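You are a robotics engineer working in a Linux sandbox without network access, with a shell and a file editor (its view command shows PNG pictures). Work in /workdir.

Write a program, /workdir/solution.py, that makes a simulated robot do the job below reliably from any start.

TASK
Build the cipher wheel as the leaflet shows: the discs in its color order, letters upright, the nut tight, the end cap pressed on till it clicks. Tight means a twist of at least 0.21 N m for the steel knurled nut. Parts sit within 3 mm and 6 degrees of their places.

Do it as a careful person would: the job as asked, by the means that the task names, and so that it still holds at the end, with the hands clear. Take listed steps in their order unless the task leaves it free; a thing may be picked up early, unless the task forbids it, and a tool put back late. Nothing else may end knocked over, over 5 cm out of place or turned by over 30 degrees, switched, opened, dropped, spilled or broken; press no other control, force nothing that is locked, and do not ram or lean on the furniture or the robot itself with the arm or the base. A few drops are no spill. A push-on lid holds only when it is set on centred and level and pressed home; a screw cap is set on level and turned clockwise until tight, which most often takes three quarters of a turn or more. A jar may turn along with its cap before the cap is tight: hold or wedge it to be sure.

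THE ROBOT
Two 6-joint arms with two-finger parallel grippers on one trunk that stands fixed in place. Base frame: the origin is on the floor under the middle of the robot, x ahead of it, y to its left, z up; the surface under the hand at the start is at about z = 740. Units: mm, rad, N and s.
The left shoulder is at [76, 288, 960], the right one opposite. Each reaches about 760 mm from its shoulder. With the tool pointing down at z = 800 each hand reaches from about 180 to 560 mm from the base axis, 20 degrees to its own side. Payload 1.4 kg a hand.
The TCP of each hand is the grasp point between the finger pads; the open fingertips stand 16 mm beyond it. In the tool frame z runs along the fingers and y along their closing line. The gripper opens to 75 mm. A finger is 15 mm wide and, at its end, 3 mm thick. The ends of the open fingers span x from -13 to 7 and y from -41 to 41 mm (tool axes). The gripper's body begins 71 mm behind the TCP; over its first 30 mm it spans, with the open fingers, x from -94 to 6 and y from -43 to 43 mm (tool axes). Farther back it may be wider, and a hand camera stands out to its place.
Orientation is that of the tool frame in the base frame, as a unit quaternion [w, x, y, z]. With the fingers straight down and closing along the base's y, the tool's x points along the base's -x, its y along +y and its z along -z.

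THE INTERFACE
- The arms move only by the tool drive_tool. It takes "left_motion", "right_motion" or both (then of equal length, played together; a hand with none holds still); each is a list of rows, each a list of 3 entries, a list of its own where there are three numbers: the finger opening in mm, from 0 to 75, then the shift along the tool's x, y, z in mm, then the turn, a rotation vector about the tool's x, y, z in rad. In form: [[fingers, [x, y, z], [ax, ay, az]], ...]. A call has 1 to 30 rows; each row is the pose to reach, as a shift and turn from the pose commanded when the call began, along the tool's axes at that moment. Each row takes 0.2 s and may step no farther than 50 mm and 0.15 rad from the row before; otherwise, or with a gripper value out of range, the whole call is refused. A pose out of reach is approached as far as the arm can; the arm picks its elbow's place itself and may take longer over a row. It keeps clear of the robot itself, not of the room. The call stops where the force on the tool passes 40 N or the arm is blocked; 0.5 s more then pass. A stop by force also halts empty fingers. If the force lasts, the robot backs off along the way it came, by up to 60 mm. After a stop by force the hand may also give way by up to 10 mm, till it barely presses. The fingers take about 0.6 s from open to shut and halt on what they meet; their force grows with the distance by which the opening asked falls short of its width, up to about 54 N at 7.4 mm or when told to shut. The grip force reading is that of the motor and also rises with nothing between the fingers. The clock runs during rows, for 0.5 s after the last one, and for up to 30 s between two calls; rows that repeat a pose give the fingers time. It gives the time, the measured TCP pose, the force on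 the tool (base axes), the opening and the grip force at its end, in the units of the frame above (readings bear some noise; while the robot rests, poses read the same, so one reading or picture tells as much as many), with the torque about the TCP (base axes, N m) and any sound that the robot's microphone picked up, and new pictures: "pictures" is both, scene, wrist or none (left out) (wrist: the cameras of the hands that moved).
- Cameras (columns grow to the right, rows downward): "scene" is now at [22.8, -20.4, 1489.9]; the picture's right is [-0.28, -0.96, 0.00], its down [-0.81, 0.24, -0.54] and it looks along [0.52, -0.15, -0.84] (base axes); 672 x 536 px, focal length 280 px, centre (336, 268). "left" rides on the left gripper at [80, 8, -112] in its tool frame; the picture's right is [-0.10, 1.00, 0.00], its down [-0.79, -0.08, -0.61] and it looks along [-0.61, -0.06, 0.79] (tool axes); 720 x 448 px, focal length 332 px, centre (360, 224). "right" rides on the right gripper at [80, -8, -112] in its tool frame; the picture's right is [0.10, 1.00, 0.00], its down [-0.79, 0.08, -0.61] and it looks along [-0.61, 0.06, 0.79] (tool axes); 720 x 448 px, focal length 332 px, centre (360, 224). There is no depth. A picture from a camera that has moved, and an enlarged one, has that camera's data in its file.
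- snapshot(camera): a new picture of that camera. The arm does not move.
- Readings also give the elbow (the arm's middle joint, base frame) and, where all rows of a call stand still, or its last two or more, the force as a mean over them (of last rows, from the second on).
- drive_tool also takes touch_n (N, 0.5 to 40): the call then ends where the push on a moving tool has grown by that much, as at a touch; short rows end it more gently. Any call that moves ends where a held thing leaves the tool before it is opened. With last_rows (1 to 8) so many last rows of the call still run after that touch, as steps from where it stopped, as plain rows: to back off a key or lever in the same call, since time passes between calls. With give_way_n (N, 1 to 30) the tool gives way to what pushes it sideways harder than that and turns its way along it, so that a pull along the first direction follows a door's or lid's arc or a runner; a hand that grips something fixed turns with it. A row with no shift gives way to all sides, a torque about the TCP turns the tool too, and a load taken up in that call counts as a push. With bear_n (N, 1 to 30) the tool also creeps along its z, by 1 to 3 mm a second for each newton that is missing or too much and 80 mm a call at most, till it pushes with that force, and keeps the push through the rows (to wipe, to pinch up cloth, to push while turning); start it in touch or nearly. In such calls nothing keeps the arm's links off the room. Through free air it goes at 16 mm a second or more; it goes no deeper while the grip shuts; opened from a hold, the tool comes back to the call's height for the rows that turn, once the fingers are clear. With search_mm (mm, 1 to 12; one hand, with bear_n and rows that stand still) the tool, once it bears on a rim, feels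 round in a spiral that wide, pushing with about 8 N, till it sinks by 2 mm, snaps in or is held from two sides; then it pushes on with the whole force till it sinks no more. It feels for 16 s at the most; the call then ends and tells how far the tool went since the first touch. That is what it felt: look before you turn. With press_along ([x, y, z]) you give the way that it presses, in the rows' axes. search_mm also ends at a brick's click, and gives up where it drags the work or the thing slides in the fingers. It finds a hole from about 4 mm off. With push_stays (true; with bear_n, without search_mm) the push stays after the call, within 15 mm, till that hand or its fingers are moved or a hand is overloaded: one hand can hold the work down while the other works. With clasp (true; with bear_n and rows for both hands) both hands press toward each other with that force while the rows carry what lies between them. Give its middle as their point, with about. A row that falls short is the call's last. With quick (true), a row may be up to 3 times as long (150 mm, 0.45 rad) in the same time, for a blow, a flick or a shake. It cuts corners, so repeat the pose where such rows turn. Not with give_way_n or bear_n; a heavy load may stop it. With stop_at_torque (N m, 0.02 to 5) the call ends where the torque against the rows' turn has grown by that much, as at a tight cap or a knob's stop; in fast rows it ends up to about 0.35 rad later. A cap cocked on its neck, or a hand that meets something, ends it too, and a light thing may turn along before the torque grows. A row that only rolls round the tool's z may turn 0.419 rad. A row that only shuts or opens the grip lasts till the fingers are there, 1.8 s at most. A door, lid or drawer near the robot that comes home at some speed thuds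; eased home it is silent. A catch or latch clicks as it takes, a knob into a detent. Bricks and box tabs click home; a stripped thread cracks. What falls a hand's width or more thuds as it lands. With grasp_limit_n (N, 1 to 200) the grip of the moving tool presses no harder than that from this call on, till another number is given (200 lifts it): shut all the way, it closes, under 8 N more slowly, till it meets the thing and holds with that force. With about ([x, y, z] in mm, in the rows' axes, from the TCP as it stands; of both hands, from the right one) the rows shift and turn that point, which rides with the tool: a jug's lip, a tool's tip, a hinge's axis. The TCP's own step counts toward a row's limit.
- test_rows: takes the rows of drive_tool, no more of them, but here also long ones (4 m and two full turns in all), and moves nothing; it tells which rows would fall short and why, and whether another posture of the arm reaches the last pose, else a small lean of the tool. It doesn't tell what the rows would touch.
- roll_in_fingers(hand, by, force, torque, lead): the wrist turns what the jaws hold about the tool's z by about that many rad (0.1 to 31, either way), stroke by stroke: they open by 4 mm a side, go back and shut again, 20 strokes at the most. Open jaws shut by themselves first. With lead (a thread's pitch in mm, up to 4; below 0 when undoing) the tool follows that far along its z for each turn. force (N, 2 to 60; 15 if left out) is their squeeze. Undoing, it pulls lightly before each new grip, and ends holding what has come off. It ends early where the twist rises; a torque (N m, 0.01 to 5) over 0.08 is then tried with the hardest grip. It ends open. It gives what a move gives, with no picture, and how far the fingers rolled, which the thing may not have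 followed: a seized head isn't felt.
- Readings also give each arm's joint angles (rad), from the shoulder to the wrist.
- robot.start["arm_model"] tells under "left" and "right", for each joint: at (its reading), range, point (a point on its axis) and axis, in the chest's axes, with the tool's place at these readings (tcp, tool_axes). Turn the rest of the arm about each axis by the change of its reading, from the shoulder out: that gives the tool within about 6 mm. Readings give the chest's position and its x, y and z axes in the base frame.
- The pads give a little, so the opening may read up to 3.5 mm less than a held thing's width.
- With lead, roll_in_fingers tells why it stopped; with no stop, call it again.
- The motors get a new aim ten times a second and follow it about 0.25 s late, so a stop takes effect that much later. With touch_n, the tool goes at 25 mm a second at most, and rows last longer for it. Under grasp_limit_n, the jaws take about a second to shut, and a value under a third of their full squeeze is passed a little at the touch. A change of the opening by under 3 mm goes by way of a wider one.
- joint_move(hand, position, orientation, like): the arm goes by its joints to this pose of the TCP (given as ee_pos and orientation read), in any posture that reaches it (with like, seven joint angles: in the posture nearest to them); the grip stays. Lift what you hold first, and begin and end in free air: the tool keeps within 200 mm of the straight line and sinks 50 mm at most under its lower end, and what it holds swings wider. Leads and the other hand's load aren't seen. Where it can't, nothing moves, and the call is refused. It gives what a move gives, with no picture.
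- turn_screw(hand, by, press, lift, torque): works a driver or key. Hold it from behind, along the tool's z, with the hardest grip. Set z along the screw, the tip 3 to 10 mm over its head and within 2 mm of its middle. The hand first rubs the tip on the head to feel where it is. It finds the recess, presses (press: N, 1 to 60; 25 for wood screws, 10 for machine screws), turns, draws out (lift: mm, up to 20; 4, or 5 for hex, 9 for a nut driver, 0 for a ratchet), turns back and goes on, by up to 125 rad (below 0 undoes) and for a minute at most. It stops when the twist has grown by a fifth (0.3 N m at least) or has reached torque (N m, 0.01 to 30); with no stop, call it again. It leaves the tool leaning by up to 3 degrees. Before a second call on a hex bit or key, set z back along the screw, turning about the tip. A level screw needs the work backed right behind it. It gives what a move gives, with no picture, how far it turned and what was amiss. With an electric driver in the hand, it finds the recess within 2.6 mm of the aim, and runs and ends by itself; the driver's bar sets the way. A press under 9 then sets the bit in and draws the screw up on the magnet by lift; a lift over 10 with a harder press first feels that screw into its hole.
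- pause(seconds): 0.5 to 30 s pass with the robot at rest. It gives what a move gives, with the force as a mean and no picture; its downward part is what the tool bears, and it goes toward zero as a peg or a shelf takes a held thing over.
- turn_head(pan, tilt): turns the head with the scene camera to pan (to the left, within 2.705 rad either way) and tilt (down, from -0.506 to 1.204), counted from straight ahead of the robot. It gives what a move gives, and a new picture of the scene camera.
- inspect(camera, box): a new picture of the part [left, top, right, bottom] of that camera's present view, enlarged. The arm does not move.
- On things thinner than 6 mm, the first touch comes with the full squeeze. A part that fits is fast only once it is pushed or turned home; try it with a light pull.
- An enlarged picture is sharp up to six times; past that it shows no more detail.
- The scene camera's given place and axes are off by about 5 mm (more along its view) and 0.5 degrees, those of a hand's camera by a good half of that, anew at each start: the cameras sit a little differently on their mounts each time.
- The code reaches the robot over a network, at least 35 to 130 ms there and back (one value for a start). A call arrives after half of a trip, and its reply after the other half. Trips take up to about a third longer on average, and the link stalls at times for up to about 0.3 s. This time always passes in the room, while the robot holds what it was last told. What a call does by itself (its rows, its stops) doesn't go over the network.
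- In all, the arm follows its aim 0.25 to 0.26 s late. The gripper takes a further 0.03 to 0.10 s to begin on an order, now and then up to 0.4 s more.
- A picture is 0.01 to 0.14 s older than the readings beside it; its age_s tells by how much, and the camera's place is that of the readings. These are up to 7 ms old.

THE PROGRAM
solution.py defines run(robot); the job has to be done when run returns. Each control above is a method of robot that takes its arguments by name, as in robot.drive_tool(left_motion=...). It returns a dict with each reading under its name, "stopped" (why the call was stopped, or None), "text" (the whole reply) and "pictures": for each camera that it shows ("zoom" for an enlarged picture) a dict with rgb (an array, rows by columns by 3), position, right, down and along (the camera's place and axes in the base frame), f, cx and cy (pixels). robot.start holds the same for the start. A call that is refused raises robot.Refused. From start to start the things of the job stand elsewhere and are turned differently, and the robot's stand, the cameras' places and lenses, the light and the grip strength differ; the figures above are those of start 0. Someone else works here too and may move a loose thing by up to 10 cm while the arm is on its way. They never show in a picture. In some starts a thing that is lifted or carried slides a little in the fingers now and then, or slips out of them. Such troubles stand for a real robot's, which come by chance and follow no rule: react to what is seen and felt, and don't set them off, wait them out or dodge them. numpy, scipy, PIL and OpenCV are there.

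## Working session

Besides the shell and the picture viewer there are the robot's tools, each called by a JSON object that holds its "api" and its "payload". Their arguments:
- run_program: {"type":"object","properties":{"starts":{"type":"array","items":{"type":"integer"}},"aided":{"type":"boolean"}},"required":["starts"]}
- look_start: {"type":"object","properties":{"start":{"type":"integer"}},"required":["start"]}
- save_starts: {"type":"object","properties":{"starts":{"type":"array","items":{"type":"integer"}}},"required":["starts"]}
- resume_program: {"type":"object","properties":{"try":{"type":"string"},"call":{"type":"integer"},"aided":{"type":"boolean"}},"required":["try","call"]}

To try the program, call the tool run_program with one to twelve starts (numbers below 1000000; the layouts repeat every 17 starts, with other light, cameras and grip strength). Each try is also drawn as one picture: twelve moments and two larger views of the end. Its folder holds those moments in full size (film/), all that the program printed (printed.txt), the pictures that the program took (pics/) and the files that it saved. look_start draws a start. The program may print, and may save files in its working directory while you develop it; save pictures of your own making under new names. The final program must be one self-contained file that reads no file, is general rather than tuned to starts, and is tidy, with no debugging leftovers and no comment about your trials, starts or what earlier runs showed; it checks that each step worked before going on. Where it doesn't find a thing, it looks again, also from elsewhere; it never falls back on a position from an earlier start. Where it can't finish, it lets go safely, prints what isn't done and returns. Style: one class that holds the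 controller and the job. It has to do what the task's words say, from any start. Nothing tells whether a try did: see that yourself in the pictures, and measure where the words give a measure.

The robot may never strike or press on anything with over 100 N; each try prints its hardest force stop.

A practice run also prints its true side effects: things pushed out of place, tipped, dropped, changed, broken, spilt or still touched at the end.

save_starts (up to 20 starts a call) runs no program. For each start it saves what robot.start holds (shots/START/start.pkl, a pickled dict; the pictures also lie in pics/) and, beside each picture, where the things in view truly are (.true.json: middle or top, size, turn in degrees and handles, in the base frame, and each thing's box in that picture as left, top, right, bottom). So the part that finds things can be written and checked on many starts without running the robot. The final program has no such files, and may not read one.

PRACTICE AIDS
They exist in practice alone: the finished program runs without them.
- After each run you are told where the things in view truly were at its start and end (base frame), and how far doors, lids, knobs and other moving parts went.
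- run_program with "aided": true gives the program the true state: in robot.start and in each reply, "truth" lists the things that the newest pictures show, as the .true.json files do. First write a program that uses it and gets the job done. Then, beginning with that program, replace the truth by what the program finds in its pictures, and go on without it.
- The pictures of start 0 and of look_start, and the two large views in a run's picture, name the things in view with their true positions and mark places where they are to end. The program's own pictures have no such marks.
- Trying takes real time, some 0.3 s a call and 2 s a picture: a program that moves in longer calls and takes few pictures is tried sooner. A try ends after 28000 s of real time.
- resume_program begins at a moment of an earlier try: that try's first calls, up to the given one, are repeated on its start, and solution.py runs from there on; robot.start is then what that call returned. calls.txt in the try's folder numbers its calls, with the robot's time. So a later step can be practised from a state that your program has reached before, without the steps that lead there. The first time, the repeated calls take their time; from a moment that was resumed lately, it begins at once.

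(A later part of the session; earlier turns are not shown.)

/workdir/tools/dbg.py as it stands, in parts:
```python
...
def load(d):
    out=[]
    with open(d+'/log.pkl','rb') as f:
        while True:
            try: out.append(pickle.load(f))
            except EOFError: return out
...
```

```bash
cd /workdir && cat dev/base.py dev/e4lib.py && cat view/layouts.txt | head -150
```

```text
import numpy as np, pickle, math
from scipy.spatial.transform import Rotation as Rot
np.set_printoptions(precision=2,suppress=True,linewidth=160)
def ori(yaw,tilt=0.):
    c,s,C,S=math.cos(yaw),math.sin(yaw),math.cos(tilt),math.sin(tilt)
    return np.array([[-C*c,-s,S*c],[-C*s,c,S*s],[-S,0,-C]])
def qm(q): return Rot.from_quat([q[1],q[2],q[3],q[0]]).as_matrix()
def mq(R):
    q=Rot.from_matrix(R).as_quat(); return [float(q[3]),float(q[0]),float(q[1]),float(q[2])]
D=math.radians
def log(*a):
    with open('log.txt','a') as f: print(*a,file=f)
class X:
    def __init__(s,robot):
        s.r=robot; s.last=robot.start; s.log=[]; s.n=0
        s.cmd={h:s.pose(h) for h in('left','right')}
        s.g={'left':75,'right':75}
        s.truth={}
        s.take(robot.start,'start')
    def take(s,r,tag):
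        if 'left_ee_pos' in r: s.last=r
        for t in r.get('truth',[]) or []: s.truth[t['name']]=t
        s.log.append((s.n,tag,r,{h:s.cmd[h] for h in s.cmd}))
        pickle.dump(s.log[-1],open('log.pkl','ab'))
        s.n+=1
        return r
    def pose(s,h): return np.array(s.last[h+'_ee_pos'],float),qm(s.last[h+'_orientation'])
    def rep(s,h,tag=''):
        p,R=s.pose(h);c,Rc=s.cmd[h];r=s.last
        log(s.n-1,tag,h,'t',r['t'],'p',p,'err',p-c,'rot',np.degrees(Rot.from_matrix(R@Rc.T).as_rotvec()),'F',r[h+'_force'],'M',r[h+'_moment'],'gap',r[h+'_finger_gap'],r[h+'_finger_force'],'stop',r['stopped'])
        ex=[l for l in r['text'].split('\n') if not l.startswith(('t:','left_','right_','chest','head pan'))]
        ex=[e for e in ex if 'joints allow' not in e and not e.startswith('stops so far')]
        if ex: log('    >>',ex)
    def go(s,h,p=None,R=None,g=None,step=40,hold=0,pictures='none',**kw):
        c,Rc=s.cmd[h]
        p=c if p is None else np.array(p,float); R=Rc if R is None else R
        if g is not None: s.g[h]=g
        d=Rc.T@(p-c); w=Rot.from_matrix(Rc.T@R).as_rotvec()
        n=max(1,math.ceil(max(np.linalg.norm(d)/step,np.linalg.norm(w)/.14)))
        rows=[[s.g[h],(d*min(1,k/n)).tolist(),(w*min(1,k/n)).tolist()] for k in range(1,n+1+hold)]
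        r=s.r.drive_tool(**{h+'_motion':rows},pictures=pictures,**kw)
        s.cmd[h]=(p,R); s.take(r,'go')
        s.rep(h,'go')
        if r['stopped'] or 'out of reach' in r['text']: s.cmd[h]=s.pose(h)
        return r
    def call(s,name,h=None,**kw):
        r=getattr(s.r,name)(**kw); s.take(r,name)
        if h: s.rep(h,name)
        return r
    def snap(s,cam):
        return s.call('snapshot',camera=cam)['pictures'][cam]
    def zoom(s,cam,pic,P,z=4):
        v=np.array(P)-pic['position']; d=v@pic['along']
        u,w=pic['cx']+pic['f']*(v@pic['right'])/d,pic['cy']+pic['f']*(v@pic['down'])/d
        H,W=pic['rgb'].shape[:2]; a,b=W/z/2,H/z/2
        u=min(max(u,a),W-a);w=min(max(w,b),H-b)
        return s.call('inspect',camera=cam,box=[int(u-a),int(w-b),int(u+a),int(w+b)])['pictures']['zoom']
    def at(s,name): return np.array(s.truth[name]['centre'],float)
def joints(h,p,R):
    sg=1 if h=='right' else -1
    w=np.array(p,float)-166.3*R[:,2]-44*R[:,0]-[60,-300*sg,960]
    a=math.atan2(w[1],w[0]); er=np.array([math.cos(a),math.sin(a),0]); et=np.array([-er[1],er[0],0])
    z=R[:,2]; ph=math.atan2(-z[2],z@er); side=math.asin(z@et)
    r=w@er-20-74*math.cos(ph); u=w[2]+74*math.sin(ph); L=math.hypot(r,u); fo=math.hypot(245,60)
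    if L>515: return None,L
    sh=math.atan2(r,u)-math.acos((264**2+L*L-fo*fo)/(2*264*L))
    el=math.pi-math.acos((264**2+fo*fo-L*L)/(2*264*fo))+math.atan2(60,245)
    up=er*math.sin(ph)+np.array([0,0,math.cos(ph)])
    roll=math.atan2(np.cross(-up,R[:,0])@z,-up@R[:,0])
    return np.array([a*sg,sh,el,ph-(sh+el-math.pi/2),side,roll]),L
ERR={'right':(np.array([3,3,-5.]),Rot.from_rotvec(np.radians([2.1,-.9,-2.])).as_matrix()),'left':(np.array([4,3.5,-5.]),Rot.from_rotvec(np.radians([.5,2.2,2.5])).as_matrix())}
SG={'right':1,'left':-1}
def rad(h,P): return math.atan2(P[1]+300*SG[h],P[0]-60)
def tgo(x,h,p,R=None,**kw):
    return x.go(h,np.array(p,float)-ERR[h][0],None if R is None else ERR[h][1].T@R,**kw)
def rel(x,h,d,**kw): return x.go(h,x.cmd[h][0]+np.array(d,float),**kw)
def T(x,name,near=None):
    c=[t for t in x.log[-1][2]['truth'] if t['name']==name]
    if near is not None: c.sort(key=lambda t:np.linalg.norm(np.array(t['centre'])-near))
    if not c: log('   not seen',name); return None
    log('   TRUTH',name,c[0]['centre'],c[0]['yaw'],c[0]['tilt'],c[0]['foot_top_z']); return c[0]
def pick(x,h,P,z,yaw,tilt,g,up=930):
    R=ori(yaw,tilt); d=np.array([P[0],P[1],z])-R[:,2]*9
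    tgo(x,h,[d[0],d[1],up],R,g=g); tgo(x,h,d+[0,0,20],pictures='wrist'); tgo(x,h,d,step=10)
    x.go(h,g=0,hold=3,pictures='wrist')
    tgo(x,h,[d[0],d[1],up])
    return R
def align(x,h,name,goal,n=3,tol=.9):
    for i in range(n):
        x.snap(h); t=T(x,name,x.pose(h)[0]); d=np.array(goal,float)-t['centre']
        if np.linalg.norm(d[:2])<tol and abs(d[2])<2: break
        rel(x,h,d)
    return t
def park(x,h):
    rel(x,h,[0,0,max(0,935-x.cmd[h][0][2])]); x.go(h,[230,-300*SG[h],980],ori(0))
== 0 [323.9, 80.4, 963.0] [300.5, -256.7, 988.7] [-0.288, 0.998] [0.1, 0.1, 960.0]
    blue cipher disc [342.0, -312.0, 746.0] [48.0, 48.0, 12.0] 98.0 0 [740.0, 752.0] 
    brass post [508.0, -255.0, 799.0] [14.0, 14.0, 106.0] 97.0 0 [745.0, 852.0] 
    brass post [513.0, -303.0, 799.0] [14.0, 14.0, 106.0] 97.0 0 [745.0, 852.0] 
    brass thumb nut [405.0, 248.0, 747.0] [25.0, 25.0, 14.0] 90.0 0 [740.0, 754.0] 
    brass thumb nut [425.0, 194.0, 747.0] [25.0, 25.0, 14.0] 90.0 0 [740.0, 754.0] 
    green iron foot [563.0, -113.0, 810.0] [120.0, 80.0, 141.0] -43.0 0 [740.0, 881.0] 
    letter block [480.0, 240.0, 756.0] [20.0, 24.0, 31.0] -87.0 0 [740.0, 771.0] 
    maple bridge [341.0, -152.0, 745.0] [104.0, 24.0, 10.0] -104.0 0 [740.0, 750.0] 
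    orange cipher disc [421.0, -176.0, 746.0] [48.0, 48.0, 12.0] -170.0 0 [740.0, 752.0] 
    purple cipher disc [533.0, 25.0, 746.0] [48.0, 48.0, 12.0] -126.0 0 [740.0, 752.0] 
    red cipher disc [423.0, -38.0, 746.0] [48.0, 48.0, 12.0] -57.0 0 [740.0, 752.0] 
    steel knurled nut [349.0, 27.0, 747.0] [30.0, 30.0, 14.0] 113.0 0 [740.0, 754.0] 
    teal cipher disc [483.0, 120.0, 746.0] [48.0, 48.0, 12.0] -17.0 0 [740.0, 752.0] 
    white cipher disc [427.0, -309.0, 746.0] [48.0, 48.0, 12.0] -28.0 0 [740.0, 752.0] 
    white end cap [378.0, 93.0, 750.0] [16.0, 16.0, 20.0] 123.0 0 [740.0, 760.0] 
    yellow cipher disc [562.0, 109.0, 746.0] [48.0, 48.0, 12.0] 169.0 0 [740.0, 752.0] 
== 1 [274.2, 284.6, 1020.5] [273.3, -7.9, 987.3] [0.243, 1.058] [0.0, 0.1, 960.0]
    blue cipher disc [258.0, -101.0, 746.0] [48.0, 48.0, 12.0] 61.0 0 [740.0, 752.0] 
    brass post [413.0, -80.0, 799.0] [14.0, 14.0, 106.0] 83.0 0 [745.0, 852.0] 
    brass post [419.0, -33.0, 799.0] [14.0, 14.0, 106.0] 83.0 0 [745.0, 852.0] 
    brass thumb nut [305.0, 448.0, 747.0] [25.0, 25.0, 14.0] 90.0 0 [740.0, 754.0] 
    brass thumb nut [325.0, 394.0, 747.0] [25.0, 25.0, 14.0] 90.0 0 [740.0, 754.0] 
    green iron foot [358.0, 106.0, 810.0] [120.0, 80.0, 141.0] -91.0 0 [740.0, 881.0] 
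    maple bridge [233.0, 199.0, 745.0] [104.0, 24.0, 10.0] -72.0 0 [740.0, 750.0] 
    orange cipher disc [257.0, -6.0, 746.0] [48.0, 48.0, 12.0] -60.0 0 [740.0, 752.0] 
    post holder [416.0, -56.0, 748.0] [90.0, 34.0, 16.0] -97.0 0 [740.0, 756.0] 
    purple cipher disc [444.0, 182.0, 746.0] [48.0, 48.0, 12.0] 80.0 0 [740.0, 752.0] 
    red cipher disc [231.0, 96.0, 746.0] [48.0, 48.0, 12.0] -101.0 0 [740.0, 752.0] 
    steel knurled nut [257.0, 300.0, 747.0] [30.0, 30.0, 14.0] -38.0 0 [740.0, 754.0] 
    teal cipher disc [348.0, 242.0, 746.0] [48.0, 48.0, 12.0] 52.0 0 [740.0, 752.0] 
    white cipher disc [342.0, -38.0, 746.0] [48.0, 48.0, 12.0] -135.0 0 [740.0, 752.0] 
    white end cap [242.0, 408.0, 750.0] [16.0, 16.0, 20.0] 129.0 0 [740.0, 760.0] 
    yellow cipher disc [456.0, 332.0, 746.0] [48.0, 48.0, 12.0] -151.0 0 [740.0, 752.0] 
== 2 [289.8, 165.1, 1000.8] [317.3, -103.9, 963.1] [0.098, 0.986] [-0.0, 0.1, 960.0]
    blue cipher disc [430.0, -152.0, 746.0] [48.0, 48.0, 12.0] -30.0 0 [740.0, 752.0] 
    brass post [585.0, -180.0, 799.0] [14.0, 14.0, 106.0] 75.0 0 [745.0, 852.0] 
    brass post [598.0, -134.0, 799.0] [14.0, 14.0, 106.0] 75.0 0 [745.0, 852.0] 
    brass thumb nut [455.0, 348.0, 747.0] [25.0, 25.0, 14.0] 90.0 0 [740.0, 754.0] 
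    brass thumb nut [475.0, 294.0, 747.0] [25.0, 25.0, 14.0] 90.0 0 [740.0, 754.0] 
    green iron foot [548.0, -35.0, 810.0] [120.0, 80.0, 141.0] -20.0 0 [740.0, 881.0] 
    maple bridge [404.0, -230.0, 745.0] [104.0, 24.0, 10.0] 178.0 0 [740.0, 750.0] 
    orange cipher disc [367.0, 84.0, 746.0] [48.0, 48.0, 12.0] -177.0 0 [740.0, 752.0] 
    post holder [591.0, -157.0, 748.0] [90.0, 34.0, 16.0] -105.0 0 [740.0, 756.0] 
    purple cipher disc [589.0, 77.0, 746.0] [48.0, 48.0, 12.0] 101.0 0 [740.0, 752.0] 
    red cipher disc [395.0, 252.0, 746.0] [48.0, 48.0, 12.0] 173.0 0 [740.0, 752.0] 
    steel knurled nut [445.0, 71.0, 747.0] [30.0, 30.0, 14.0] 156.0 0 [740.0, 754.0] 
    teal cipher disc [411.0, 174.0, 746.0] [48.0, 48.0, 12.0] 54.0 0 [740.0, 752.0] 
    white cipher disc [377.0, -59.0, 746.0] [48.0, 48.0, 12.0] 4.0 0 [740.0, 752.0] 
    white end cap [503.0, 193.0, 750.0] [16.0, 16.0, 20.0] -49.0 0 [740.0, 760.0] 
    yellow cipher disc [562.0, 246.0, 746.0] [48.0, 48.0, 12.0] -174.0 0 [740.0, 752.0] 
== 3 [362.9, 244.8, 963.1] [277.9, -435.9, 985.3] [0.162, 1.009] [0.0, 0.0, 960.1]
    blue cipher disc [355.0, -158.0, 746.0] [48.0, 48.0, 12.0] 25.0 0 [740.0, 752.0] 
    brass post [438.0, 19.0, 799.0] [14.0, 14.0, 106.0] 93.0 0 [745.0, 852.0] 
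    brass post [440.0, -29.0, 799.0] [14.0, 14.0, 106.0] 93.0 0 [745.0, 852.0] 
    brass thumb nut [405.0, 398.0, 747.0] [25.0, 25.0, 14.0] 90.0 0 [740.0, 754.0] 
    brass thumb nut [425.0, 344.0, 747.0] [25.0, 25.0, 14.0] 90.0 0 [740.0, 754.0] 
    cipher leaflet [447.0, -432.0, 873.0] [420.0, 193.0, 265.0] -95.0 0 [740.0, 1005.0] 
    green iron foot [553.0, 46.0, 810.0] [120.0, 80.0, 141.0] -24.0 0 [740.0, 881.0] 
    maple bridge [346.0, -14.0, 745.0] [104.0, 24.0, 10.0] -100.0 0 [740.0, 750.0] 
    orange cipher disc [440.0, -102.0, 746.0] [48.0, 48.0, 12.0] -28.0 0 [740.0, 752.0] 
    purple cipher disc [366.0, 170.0, 746.0] [48.0, 48.0, 12.0] 69.0 0 [740.0, 752.0] 
    red cipher disc [424.0, 93.0, 746.0] [48.0, 48.0, 12.0] -98.0 0 [740.0, 752.0] 
    steel knurled nut [567.0, 298.0, 747.0] [30.0, 30.0, 14.0] 120.0 0 [740.0, 754.0] 
    teal cipher disc [500.0, 181.0, 746.0] [48.0, 48.0, 12.0] -15.0 0 [740.0, 752.0] 
    white cipher disc [537.0, -99.0, 746.0] [48.0, 48.0, 12.0] -161.0 0 [740.0, 752.0] 
    white end cap [397.0, 287.0, 750.0] [16.0, 16.0, 20.0] 85.0 0 [740.0, 760.0] 
    yellow cipher disc [325.0, 248.0, 746.0] [48.0, 48.0, 12.0] 93.0 0 [740.0, 752.0] 
== 4 [312.9, 240.8, 997.0] [272.1, -25.7, 963.1] [0.326, 1.147] [0.1, -0.1, 960.2]
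    blue cipher disc [238.0, -113.0, 746.0] [48.0, 48.0, 12.0] 87.0 0 [740.0, 752.0] 
    brass post [449.0, -31.0, 799.0] [14.0, 14.0, 106.0] 108.0 0 [745.0, 852.0] 
    brass post [463.0, -77.0, 799.0] [14.0, 14.0, 106.0] 108.0 0 [745.0, 852.0] 
    brass thumb nut [325.0, 394.0, 747.0] [25.0, 25.0, 14.0] 90.0 0 [740.0, 754.0] 
    green iron foot [403.0, 101.0, 810.0] [120.0, 80.0, 141.0] 179.0 0 [740.0, 881.0] 
    letter block [380.0, 440.0, 756.0] [20.0, 24.0, 31.0] -87.0 0 [740.0, 771.0] 
    maple bridge [302.0, 91.0, 745.0] [104.0, 24.0, 10.0] -87.0 0 [740.0, 750.0] 
    orange cipher disc [299.0, -14.0, 746.0] [48.0, 48.0, 12.0] -21.0 0 [740.0, 752.0] 
    post holder [456.0, -54.0, 748.0] [90.0, 34.0, 16.0] -72.0 0 [740.0, 756.0] 
    purple cipher disc [277.0, 279.0, 746.0] [48.0, 48.0, 12.0] 2.0 0 [740.0, 752.0] 
    red cipher disc [461.0, 372.0, 746.0] [48.0, 48.0, 12.0] 97.0 0 [740.0, 752.0] 
    steel knurled nut [314.0, 188.0, 747.0] [30.0, 30.0, 14.0] 59.0 0 [740.0, 754.0] 
    teal cipher disc [223.0, 128.0, 746.0] [48.0, 48.0, 12.0] 1.0 0 [740.0, 752.0] 
    white cipher disc [353.0, -102.0, 746.0] [48.0, 48.0, 12.0] -141.0 0 [740.0, 752.0] 
    white end cap [403.0, 306.0, 750.0] [16.0, 16.0, 20.0] 92.0 0 [740.0, 760.0] 
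    yellow cipher disc [414.0, 255.0, 746.0] [48.0, 48.0, 12.0] -176.0 0 [740.0, 752.0] 
== 5 [288.9, 167.0, 985.5] [316.7, -105.3, 963.2] [0.258, 1.107] [0.1, 0.1, 960.0]
    blue cipher disc [357.0, -122.0, 746.0] [48.0, 48.0, 12.0] 87.0 0 [740.0, 752.0] 
    brass post [430.0, -160.0, 799.0] [14.0, 14.0, 106.0] 68.0 0 [745.0, 852.0] 
    brass post [447.0, -115.0, 799.0] [14.0, 14.0, 106.0] 68.0 0 [745.0, 852.0] 
    brass thumb nut [355.0, 398.0, 747.0] [25.0, 25.0, 14.0] 90.0 0 [740.0, 754.0] 
    brass thumb nut [375.0, 344.0, 747.0] [25.0, 25.0, 14.0] 90.0 0 [740.0, 754.0] 
    green iron foot [388.0, 23.0, 810.0] [120.0, 80.0, 141.0] -125.0 0 [740.0, 881.0] 
    maple bridge [276.0, 40.0, 745.0] [104.0, 24.0, 10.0] 102.0 0 [740.0, 750.0] 
    orange cipher disc [287.0, -97.0, 746.0] [48.0, 48.0, 12.0] 172.0 0 [740.0, 752.0] 
    post holder [438.0, -137.0, 748.0] [90.0, 34.0, 16.0] -112.0 0 [740.0, 756.0] 
    purple cipher disc [496.0, 186.0, 746.0] [48.0, 48.0, 12.0] -7.0 0 [740.0, 752.0] 
    red cipher disc [330.0, 156.0, 746.0] [48.0, 48.0, 12.0] 178.0 0 [740.0, 752.0] 
    steel knurled nut [326.0, 308.0, 747.0] [30.0, 30.0, 14.0] 136.0 0 [740.0, 754.0] 
    teal cipher disc [397.0, 153.0, 746.0] [48.0, 48.0, 12.0] -86.0 0 [740.0, 752.0] 
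    white cipher disc [504.0, 58.0, 746.0] [48.0, 48.0, 12.0] 157.0 0 [740.0, 752.0] 
    white end cap [358.0, 237.0, 750.0] [16.0, 16.0, 20.0] 29.0 0 [740.0, 760.0] 
    yellow cipher disc [488.0, 286.0, 746.0] [48.0, 48.0, 12.0] 118.0 0 [740.0, 752.0] 
== 6 [309.7, 124.4, 962.8] [252.5, -472.0, 962.3] [0.099, 1.04] [-0.0, -0.1, 959.9]
    blue cipher disc [329.0, -222.0, 746.0] [48.0, 48.0, 12.0] 96.0 0 [740.0, 752.0] 
    brass post [517.0, -132.0, 799.0] [14.0, 14.0, 106.0] 101.0 0 [745.0, 852.0] 
    brass post [526.0, -179.0, 799.0] [14.0, 14.0, 106.0] 101.0 0 [745.0, 852.0] 
    brass thumb nut [405.0, 348.0, 747.0] [25.0, 25.0, 14.0] 90.0 0 [740.0, 754.0] 
    brass thumb nut [425.0, 294.0, 747.0] [25.0, 25.0, 14.0] 90.0 0 [740.0, 754.0] 
    cipher leaflet [437.0, -477.0, 873.0] [420.0, 193.0, 265.0] -90.0 0 [740.0, 1005.0] 
    green iron foot [520.0, -5.0, 810.0] [120.0, 80.0, 141.0] -62.0 0 [740.0, 881.0] 
    maple bridge [371.0, -27.0, 745.0] [104.0, 24.0, 10.0] 98.0 0 [740.0, 750.0] 
    orange cipher disc [456.0, -204.0, 746.0] [48.0, 48.0, 12.0] -94.0 0 [740.0, 752.0] 
    purple cipher disc [491.0, 111.0, 746.0] [48.0, 48.0, 12.0] 12.0 0 [740.0, 752.0] 
    red cipher disc [537.0, 306.0, 746.0] [48.0, 48.0, 12.0] 106.0 0 [740.0, 752.0] 
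    steel knurled nut [390.0, 82.0, 747.0] [30.0, 30.0, 14.0] 177.0 0 [740.0, 754.0] 
    teal cipher disc [395.0, 230.0, 746.0] [48.0, 48.0, 12.0] -109.0 0 [740.0, 752.0] 
    white cipher disc [337.0, -151.0, 746.0] [48.0, 48.0, 12.0] -89.0 0 [740.0, 752.0] 
    white end cap [324.0, -53.0, 750.0] [16.0, 16.0, 20.0] -22.0 0 [740.0, 760.0] 
    yellow cipher disc [515.0, 191.0, 746.0] [48.0, 48.0, 12.0] -105.0 0 [740.0, 752.0] 
== 7 [305.0, 137.7, 961.8] [299.0, -148.7, 1006.2] [-0.077, 1.03] [0.1, -0.0, 960.1]
    blue cipher disc [462.0, -209.0, 746.0] [48.0, 48.0, 12.0] 77.0 0 [740.0, 752.0] 
    brass post [554.0, -98.0, 799.0] [14.0, 14.0, 106.0] 108.0 0 [745.0, 852.0] 
    brass post [569.0, -144.0, 799.0] [14.0, 14.0, 106.0] 108.0 0 [745.0, 852.0] 
    brass thumb nut [405.0, 348.0, 747.0] [25.0, 25.0, 14.0] 90.0 0 [740.0, 754.0] 
    brass thumb nut [425.0, 294.0, 747.0] [25.0, 25.0, 14.0] 90.0 0 [740.0, 754.0] 
    green iron foot [472.0, 4.0, 810.0] [120.0, 80.0, 141.0] -88.0 0 [740.0, 881.0] 
    letter block [480.0, 340.0, 756.0] [20.0, 24.0, 31.0] -87.0 0 [740.0, 771.0] 
    maple bridge [351.0, 20.0, 745.0] [104.0, 24.0, 10.0] 38.0 0 [740.0, 750.0] 
    orange cipher disc [352.0, -203.0, 746.0] [48.0, 48.0, 12.0] -24.0 0 [740.0, 752.0] 
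    purple cipher disc [555.0, 2.0, 746.0] [48.0, 48.0, 12.0] 93.0 0 [740.0, 752.0] 
    red cipher disc [426.0, 193.0, 746.0] [48.0, 48.0, 12.0] -29.0 0 [740.0, 752.0] 
    steel knurled nut [568.0, 135.0, 747.0] [30.0, 30.0, 14.0] 138.0 0 [740.0, 754.0] 
    teal cipher disc [418.0, 116.0, 746.0] [48.0, 48.0, 12.0] 100.0 0 [740.0, 752.0] 
    white cipher disc [408.0, -107.0, 746.0] [48.0, 48.0, 12.0] 87.0 0 [740.0, 752.0] 
    white end cap [365.0, 213.0, 750.0] [16.0, 16.0, 20.0] 125.0 0 [740.0, 760.0] 
    yellow cipher disc [512.0, 237.0, 746.0] [48.0, 48.0, 12.0] 107.0 0 [740.0, 752.0] 
== 8 [286.5, 425.5, 961.4] [308.6, -246.3, 962.6] [-0.037, 0.853] [-0.2, -0.0, 960.1]
    blue cipher disc [373.0, -86.0, 746.0] [48.0, 48.0, 12.0] 165.0 0 [740.0, 752.0] 
    brass post [590.0, -209.0, 799.0] [14.0, 14.0, 106.0] 71.0 0 [745.0, 852.0] 
    brass post [606.0, -164.0, 799.0] [14.0, 14.0, 106.0] 71.0 0 [745.0, 852.0] 
    green iron foot [567.0, -45.0, 810.0] [120.0, 80.0, 141.0] -52.0 0 [740.0, 881.0] 
    letter block [425.0, 550.0, 756.0] [20.0, 24.0, 31.0] -90.0 0 [740.0, 771.0] 
    letter frame [474.0, 420.0, 765.0] [130.0, 38.0, 50.0] -90.0 0 [740.0, 790.0] 
    maple bridge [453.0, -83.0, 745.0] [104.0, 24.0, 10.0] -101.0 0 [740.0, 750.0] 
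    orange cipher disc [493.0, -217.0, 746.0] [48.0, 48.0, 12.0] 103.0 0 [740.0, 752.0] 
    purple cipher disc [612.0, 75.0, 746.0] [48.0, 48.0, 12.0] 151.0 0 [740.0, 752.0] 
    red cipher disc [410.0, -182.0, 746.0] [48.0, 48.0, 12.0] 79.0 0 [740.0, 752.0] 
    red stamp handle [410.0, 420.0, 768.0] [130.0, 28.0, 57.0] -90.0 0 [740.0, 797.0] 
    steel knurled nut [518.0, 60.0, 747.0] [30.0, 30.0, 14.0] -94.0 0 [740.0, 754.0] 
    teal cipher disc [423.0, 87.0, 746.0] [48.0, 48.0, 12.0] -13.0 0 [740.0, 752.0] 
```

View /workdir/start0/pics/000_scene.png

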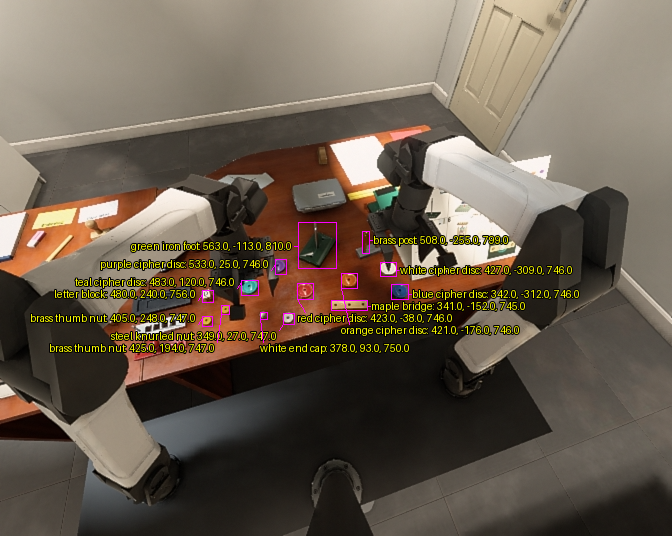

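```bash
cd /workdir && ls view runs/011_start5 runs/011_start5/film runs/012_start5 && cat dev/e5.py dev/e6.py dev/e7.py dev/e8.py && python3 -c "
import pickle,numpy as np
s=pickle.load(open('shots/5/start.pkl','rb'))
for h in ('left','right'):
    m=s['arm_model'][h]
    for k,v in m.items(): print(h,k,np.round(np.array(v,float),3).tolist() if k!='slides' else v)
print([k for k in s]); print(s['text'][:1500])
"
```

```text
runs/011_start5:
calls.txt
film
film.png
log.pkl
log.txt
pics
printed.txt
solution.py

runs/011_start5/film:
00_153s.png
01_162s.png
02_171s.png
03_180s.png
04_191s.png
05_202s.png
06_225s.png
07_237s.png
08_269s.png
09_301s.png
10_332s.png
11_332s.png

runs/012_start5:
calls.txt
film
film.png
log.pkl
log.txt
pics
printed.txt
solution.py

view:
a.png
b.png
f_left.png
f_right.png
layouts.txt
scenes0.png
scenes1.png
scenes2.png
def run(robot):
    x=X(robot)
    L,R='left','right'
    F=np.array([388,23.4,0]); a=D(-125); u=np.array([math.cos(a),math.sin(a),0])
    for P,H,yaw in (([447,-115],F-40*u,D(5)),([430,-160],F+40*u,D(25))):
        log('===== post')
        h=R; tilt=D(10); P=np.array(P,float)
        Rm=pick(x,h,P,836,D(20),tilt,30,up=900)
        Rm=ori(yaw,tilt)
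        tgo(x,h,[P[0],P[1],945],Rm)
        tgo(x,h,np.array([H[0],H[1],940])-Rm[:,2]*9,Rm)
        align(x,h,'brass post',[H[0],H[1],900],n=1)
        rel(x,h,[0,0,-82],step=10,touch_n=6)
        t=align(x,h,'brass post',[H[0],H[1],813],n=3,tol=.8)
        pic=x.snap(h); x.zoom(h,pic,[H[0],H[1],765],3)
        rel(x,h,[0,0,-20],step=3,touch_n=5,pictures='wrist'); t=T(x,'brass post',H+[0,0,800])
        if t['centre'][2]>802:
            x.go(h,hold=3,bear_n=8,search_mm=5,press_along=(Rm.T@[0,0,-1]).tolist(),pictures='wrist'); x.cmd[h]=x.pose(h); t=T(x,'brass post',H+[0,0,800])
        x.go(h,g=24,hold=3,pictures='wrist'); T(x,'brass post',H+[0,0,800])
        rel(x,h,[0,0,930-x.cmd[h][0][2]],step=15,pictures='wrist'); T(x,'brass post',H+[0,0,800])
    park(x,h); pic=x.snap('scene'); x.zoom('scene',pic,F+[0,0,800],6)
def touchpick(x,h,name,yaw,tilt,g,lift=1.5):
    P=x.at(name); R=ori(yaw,tilt); d=np.array([P[0],P[1],756])-R[:,2]*9*[1,1,0]
    tgo(x,h,[d[0],d[1],900],R,g=g); tgo(x,h,d+[0,0,25],pictures='wrist'); 
    rel(x,h,[0,0,-40],step=5,touch_n=4); x.cmd[h]=(np.r_[x.cmd[h][0][:2],x.pose(h)[0][2]],x.cmd[h][1])
    rel(x,h,[0,0,lift+1])
    x.go(h,g=0,hold=3,pictures='wrist')
    tgo(x,h,[d[0],d[1],910]); return R
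def down(x,h,dz,**kw):
    r=rel(x,h,[0,0,-dz],**kw); return r
def run(robot):
    x=X(robot)
    L,R='left','right'
    F=np.array([388,23.4,0]); a=D(-125)
    log('===== bridge')
    h=L; tilt=D(10)
    touchpick(x,h,"maple bridge",D(-78),tilt,45)
    Rm=ori(D(-125),tilt)
    tgo(x,h,np.array([F[0],F[1],905])-Rm[:,2]*9,Rm)
    t=align(x,h,'maple bridge',[F[0],F[1],893],n=2)
    x.go(h,R=Rot.from_rotvec([0,0,D((55-t['yaw']+90)%180-90)]).as_matrix()@x.cmd[h][1])
    t=align(x,h,'maple bridge',[F[0],F[1],893],n=2)
    down(x,h,30,step=5,touch_n=6,pictures='wrist'); T(x,'maple bridge')
    down(x,h,22,step=3,touch_n=6,pictures='wrist'); T(x,'maple bridge')
    x.go(h,g=40,hold=3,pictures='wrist'); T(x,'maple bridge')
    rel(x,h,[0,0,60])
    log('===== nut')
    tgo(x,h,[300,200,920],ori(0))
    touchpick(x,h,'steel knurled nut',D(0),0,50,lift=3)
    Rm=ori(rad(h,F),0)
    tgo(x,h,np.array([F[0],F[1],905]),Rm)
    t=align(x,h,'steel knurled nut',[F[0],F[1],893],n=3)
    down(x,h,40,step=4,touch_n=5,pictures='wrist'); T(x,'steel knurled nut')
    for i in range(3):
        r=x.call('roll_in_fingers',h,hand=h,by=6.3,force=15,torque=.25,lead=1.25)
        x.snap(h); T(x,'steel knurled nut'); T(x,'green iron foot'); T(x,'maple bridge')
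def touchpick(x,h,name,yaw,tilt,g,lift=1.5):
    P=x.at(name); R=ori(yaw,tilt); d=np.array([P[0],P[1],756])-R[:,2]*9*[1,1,0]
    tgo(x,h,[d[0],d[1],900],R,g=g); tgo(x,h,d+[0,0,25],pictures='wrist'); 
    rel(x,h,[0,0,-40],step=5,touch_n=4); x.cmd[h]=(np.r_[x.cmd[h][0][:2],x.pose(h)[0][2]],x.cmd[h][1])
    rel(x,h,[0,0,lift+1])
    x.go(h,g=0,hold=3,pictures='wrist')
    tgo(x,h,[d[0],d[1],910]); return R
def down(x,h,dz,**kw):
    r=rel(x,h,[0,0,-dz],**kw); return r

def run(robot):
    x=X(robot)
    L,R='left','right'; h=L
    F=np.array([388,23.4,0]); a=D(-125); x.g[h]=45
    rel(x,h,[-1,2.5,-10])
    for i in range(3):
        r=x.call('roll_in_fingers',h,hand=h,by=14,force=15,torque=.25,lead=1.25)
        x.cmd[h]=x.pose(h)
        x.snap(h); T(x,'steel knurled nut'); T(x,'green iron foot'); T(x,'maple bridge')
        log(r['text'][-400:], {k:v for k,v in r.items() if not k.startswith(('left','right','text','truth','chest'))})
        if r['stopped'] or 'twist' in r['text']: break
    log('== own twist')
    x.go(h,g=0,hold=3)
    R0=x.cmd[h][1]
    for i in range(6):
        x.go(h,R=Rot.from_rotvec([0,0,-.03*(i+1)]).as_matrix()@R0,hold=2,pictures='wrist'); T(x,'steel knurled nut'); T(x,'green iron foot')
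    x.go(h,g=45,hold=3)
    rel(x,h,[0,0,45])
    log('===== cap')
    tgo(x,h,[300,200,920],ori(0))
    touchpick(x,h,'white end cap',D(0),D(10),40,lift=7)
    Rm=ori(rad(h,F),D(10))
    tgo(x,h,np.array([F[0],F[1],910]),Rm)
    t=align(x,h,'white end cap',[F[0],F[1],896],n=3)
    pic=x.snap(h); x.zoom(h,pic,[F[0],F[1],885],4)
    down(x,h,30,step=3,touch_n=5,pictures='wrist'); T(x,'white end cap')
    for i in range(5):
        r=down(x,h,4,step=2,hold=2,pictures='wrist'); T(x,'white end cap')
        if 'click' in r['text']: log({k:v for k,v in r.items() if not k.startswith(('left','right','text','truth','chest','pic'))}); break
    x.go(h,g=40,hold=3,pictures='wrist'); T(x,'white end cap')
    park(x,h); pic=x.snap('scene'); x.zoom('scene',pic,F+[0,0,830],6)
def run(robot):
    x=X(robot)
    for h,sg in (('left',1),('right',-1)):
        c=x.cmd[h][0]
        x.go(h,[200,sg*min(abs(c[1]),400),1010],ori(0))
        x.go(h,[130,sg*490,1010],ori(sg*D(60)))
    pic=x.call('turn_head',pan=0,tilt=1.08)['pictures']['scene']
    for y in (260,-170): x.zoom('scene',pic,[420,y,750],3.2)
    pic=x.call('turn_head',pan=-.8,tilt=.95)['pictures']['scene']
    x.zoom('scene',pic,[420,-530,850],2.4)
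left at [0.451, 0.119, 0.0, 1.677, 1.345, 1.566, 0.449]
left range [[-2.583, 3.019], [-1.536, 2.059], [0.0, 0.0], [0.035, 3.054], [-1.536, 1.536], [0.035, 3.107], [-2.059, 2.059]]
left point [[60.0, 300.0, -40.9], [78.0, 291.3, 0.0], [78.0, 291.3, 0.0], [106.3, 277.6, 262.1], [333.2, 167.6, 265.7], [368.8, 150.4, 191.7], [333.2, 167.5, 156.4]]
left axis [[0.0, 0.0, -1.0], [0.436, 0.9, 0.0], [0.0, 0.0, 0.0], [0.436, 0.9, 0.0], [0.436, 0.9, 0.0], [0.9, -0.436, -0.0], [0.002, 0.004, 1.0]]
left slides [False, False, False, False, False, False, False]
left tcp [288.9, 167.0, 25.5]
left tool_axes [[-1.0, 0.002, 0.002], [0.002, 1.0, -0.004], [-0.002, -0.004, -1.0]]
right at [0.573, 0.33, 0.0, 1.505, 1.304, 1.566, 0.571]
right range [[-2.583, 3.019], [-1.536, 2.059], [0.0, 0.0], [0.035, 3.054], [-1.536, 1.536], [0.035, 3.107], [-2.059, 2.059]]
right point [[60.0, -300.0, -40.9], [76.8, -289.1, 0.0], [76.8, -289.1, 0.0], [148.7, -242.7, 249.7], [360.6, -106.0, 243.5], [394.0, -84.6, 169.6], [360.8, -105.8, 134.2]]
right axis [[0.0, 0.0, 1.0], [-0.542, 0.84, 0.0], [0.0, 0.0, 0.0], [-0.542, 0.84, 0.0], [-0.542, 0.84, 0.0], [-0.84, -0.542, -0.002], [-0.001, 0.005, -1.0]]
right slides [False, False, False, False, False, False, False]
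right tcp [316.7, -105.3, 3.3]
right tool_axes [[-1.0, -0.002, 0.001], [-0.002, 1.0, 0.005], [-0.001, 0.005, -1.0]]
['stopped', 'text', 't', 'left_ee_pos', 'left_orientation', 'left_force', 'left_moment', 'left_finger_gap', 'left_finger_force', 'left_joint angles', 'left_elbow', 'right_ee_pos', 'right_orientation', 'right_force', 'right_moment', 'right_finger_gap', 'right_finger_force', 'right_joint angles', 'right_elbow', 'chest position', 'chest axes', 'head pan, tilt', 'pictures', 'arm_model']
t: 0.0
left_ee_pos: [288.9, 167.0, 985.5]
left_orientation: [-0.001, 0.001, 1.0, -0.002]
left_force: [-0.5, 0.0, 0.2]
left_moment: [0.0, -0.03, 0.01]
left_finger_gap: 75.1
left_finger_force: 0.1
left_joint angles: [0.45, 0.119, 0.0, 1.677, 1.346, 1.566, 0.449]
left_elbow: [106.5, 278.0, 1223.1]
right_ee_pos: [316.7, -105.3, 963.2]
right_orientation: [0.0, -0.001, 1.0, 0.003]
right_force: [0.1, -0.6, 0.3]
right_moment: [-0.02, 0.0, 0.0]
right_finger_gap: 75.0
right_finger_force: 0.0
right_joint angles: [0.572, 0.33, 0.0, 1.504, 1.304, 1.566, 0.571]
right_elbow: [148.8, -244.7, 1211.2]
chest position: [0.1, 0.1, 960.0]
chest axes: [[1.0, 0.0, 0.0], [0.0, 1.0, 0.0], [0.0, 0.0, 1.0]]
head pan, tilt: [0.258, 1.107]
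```

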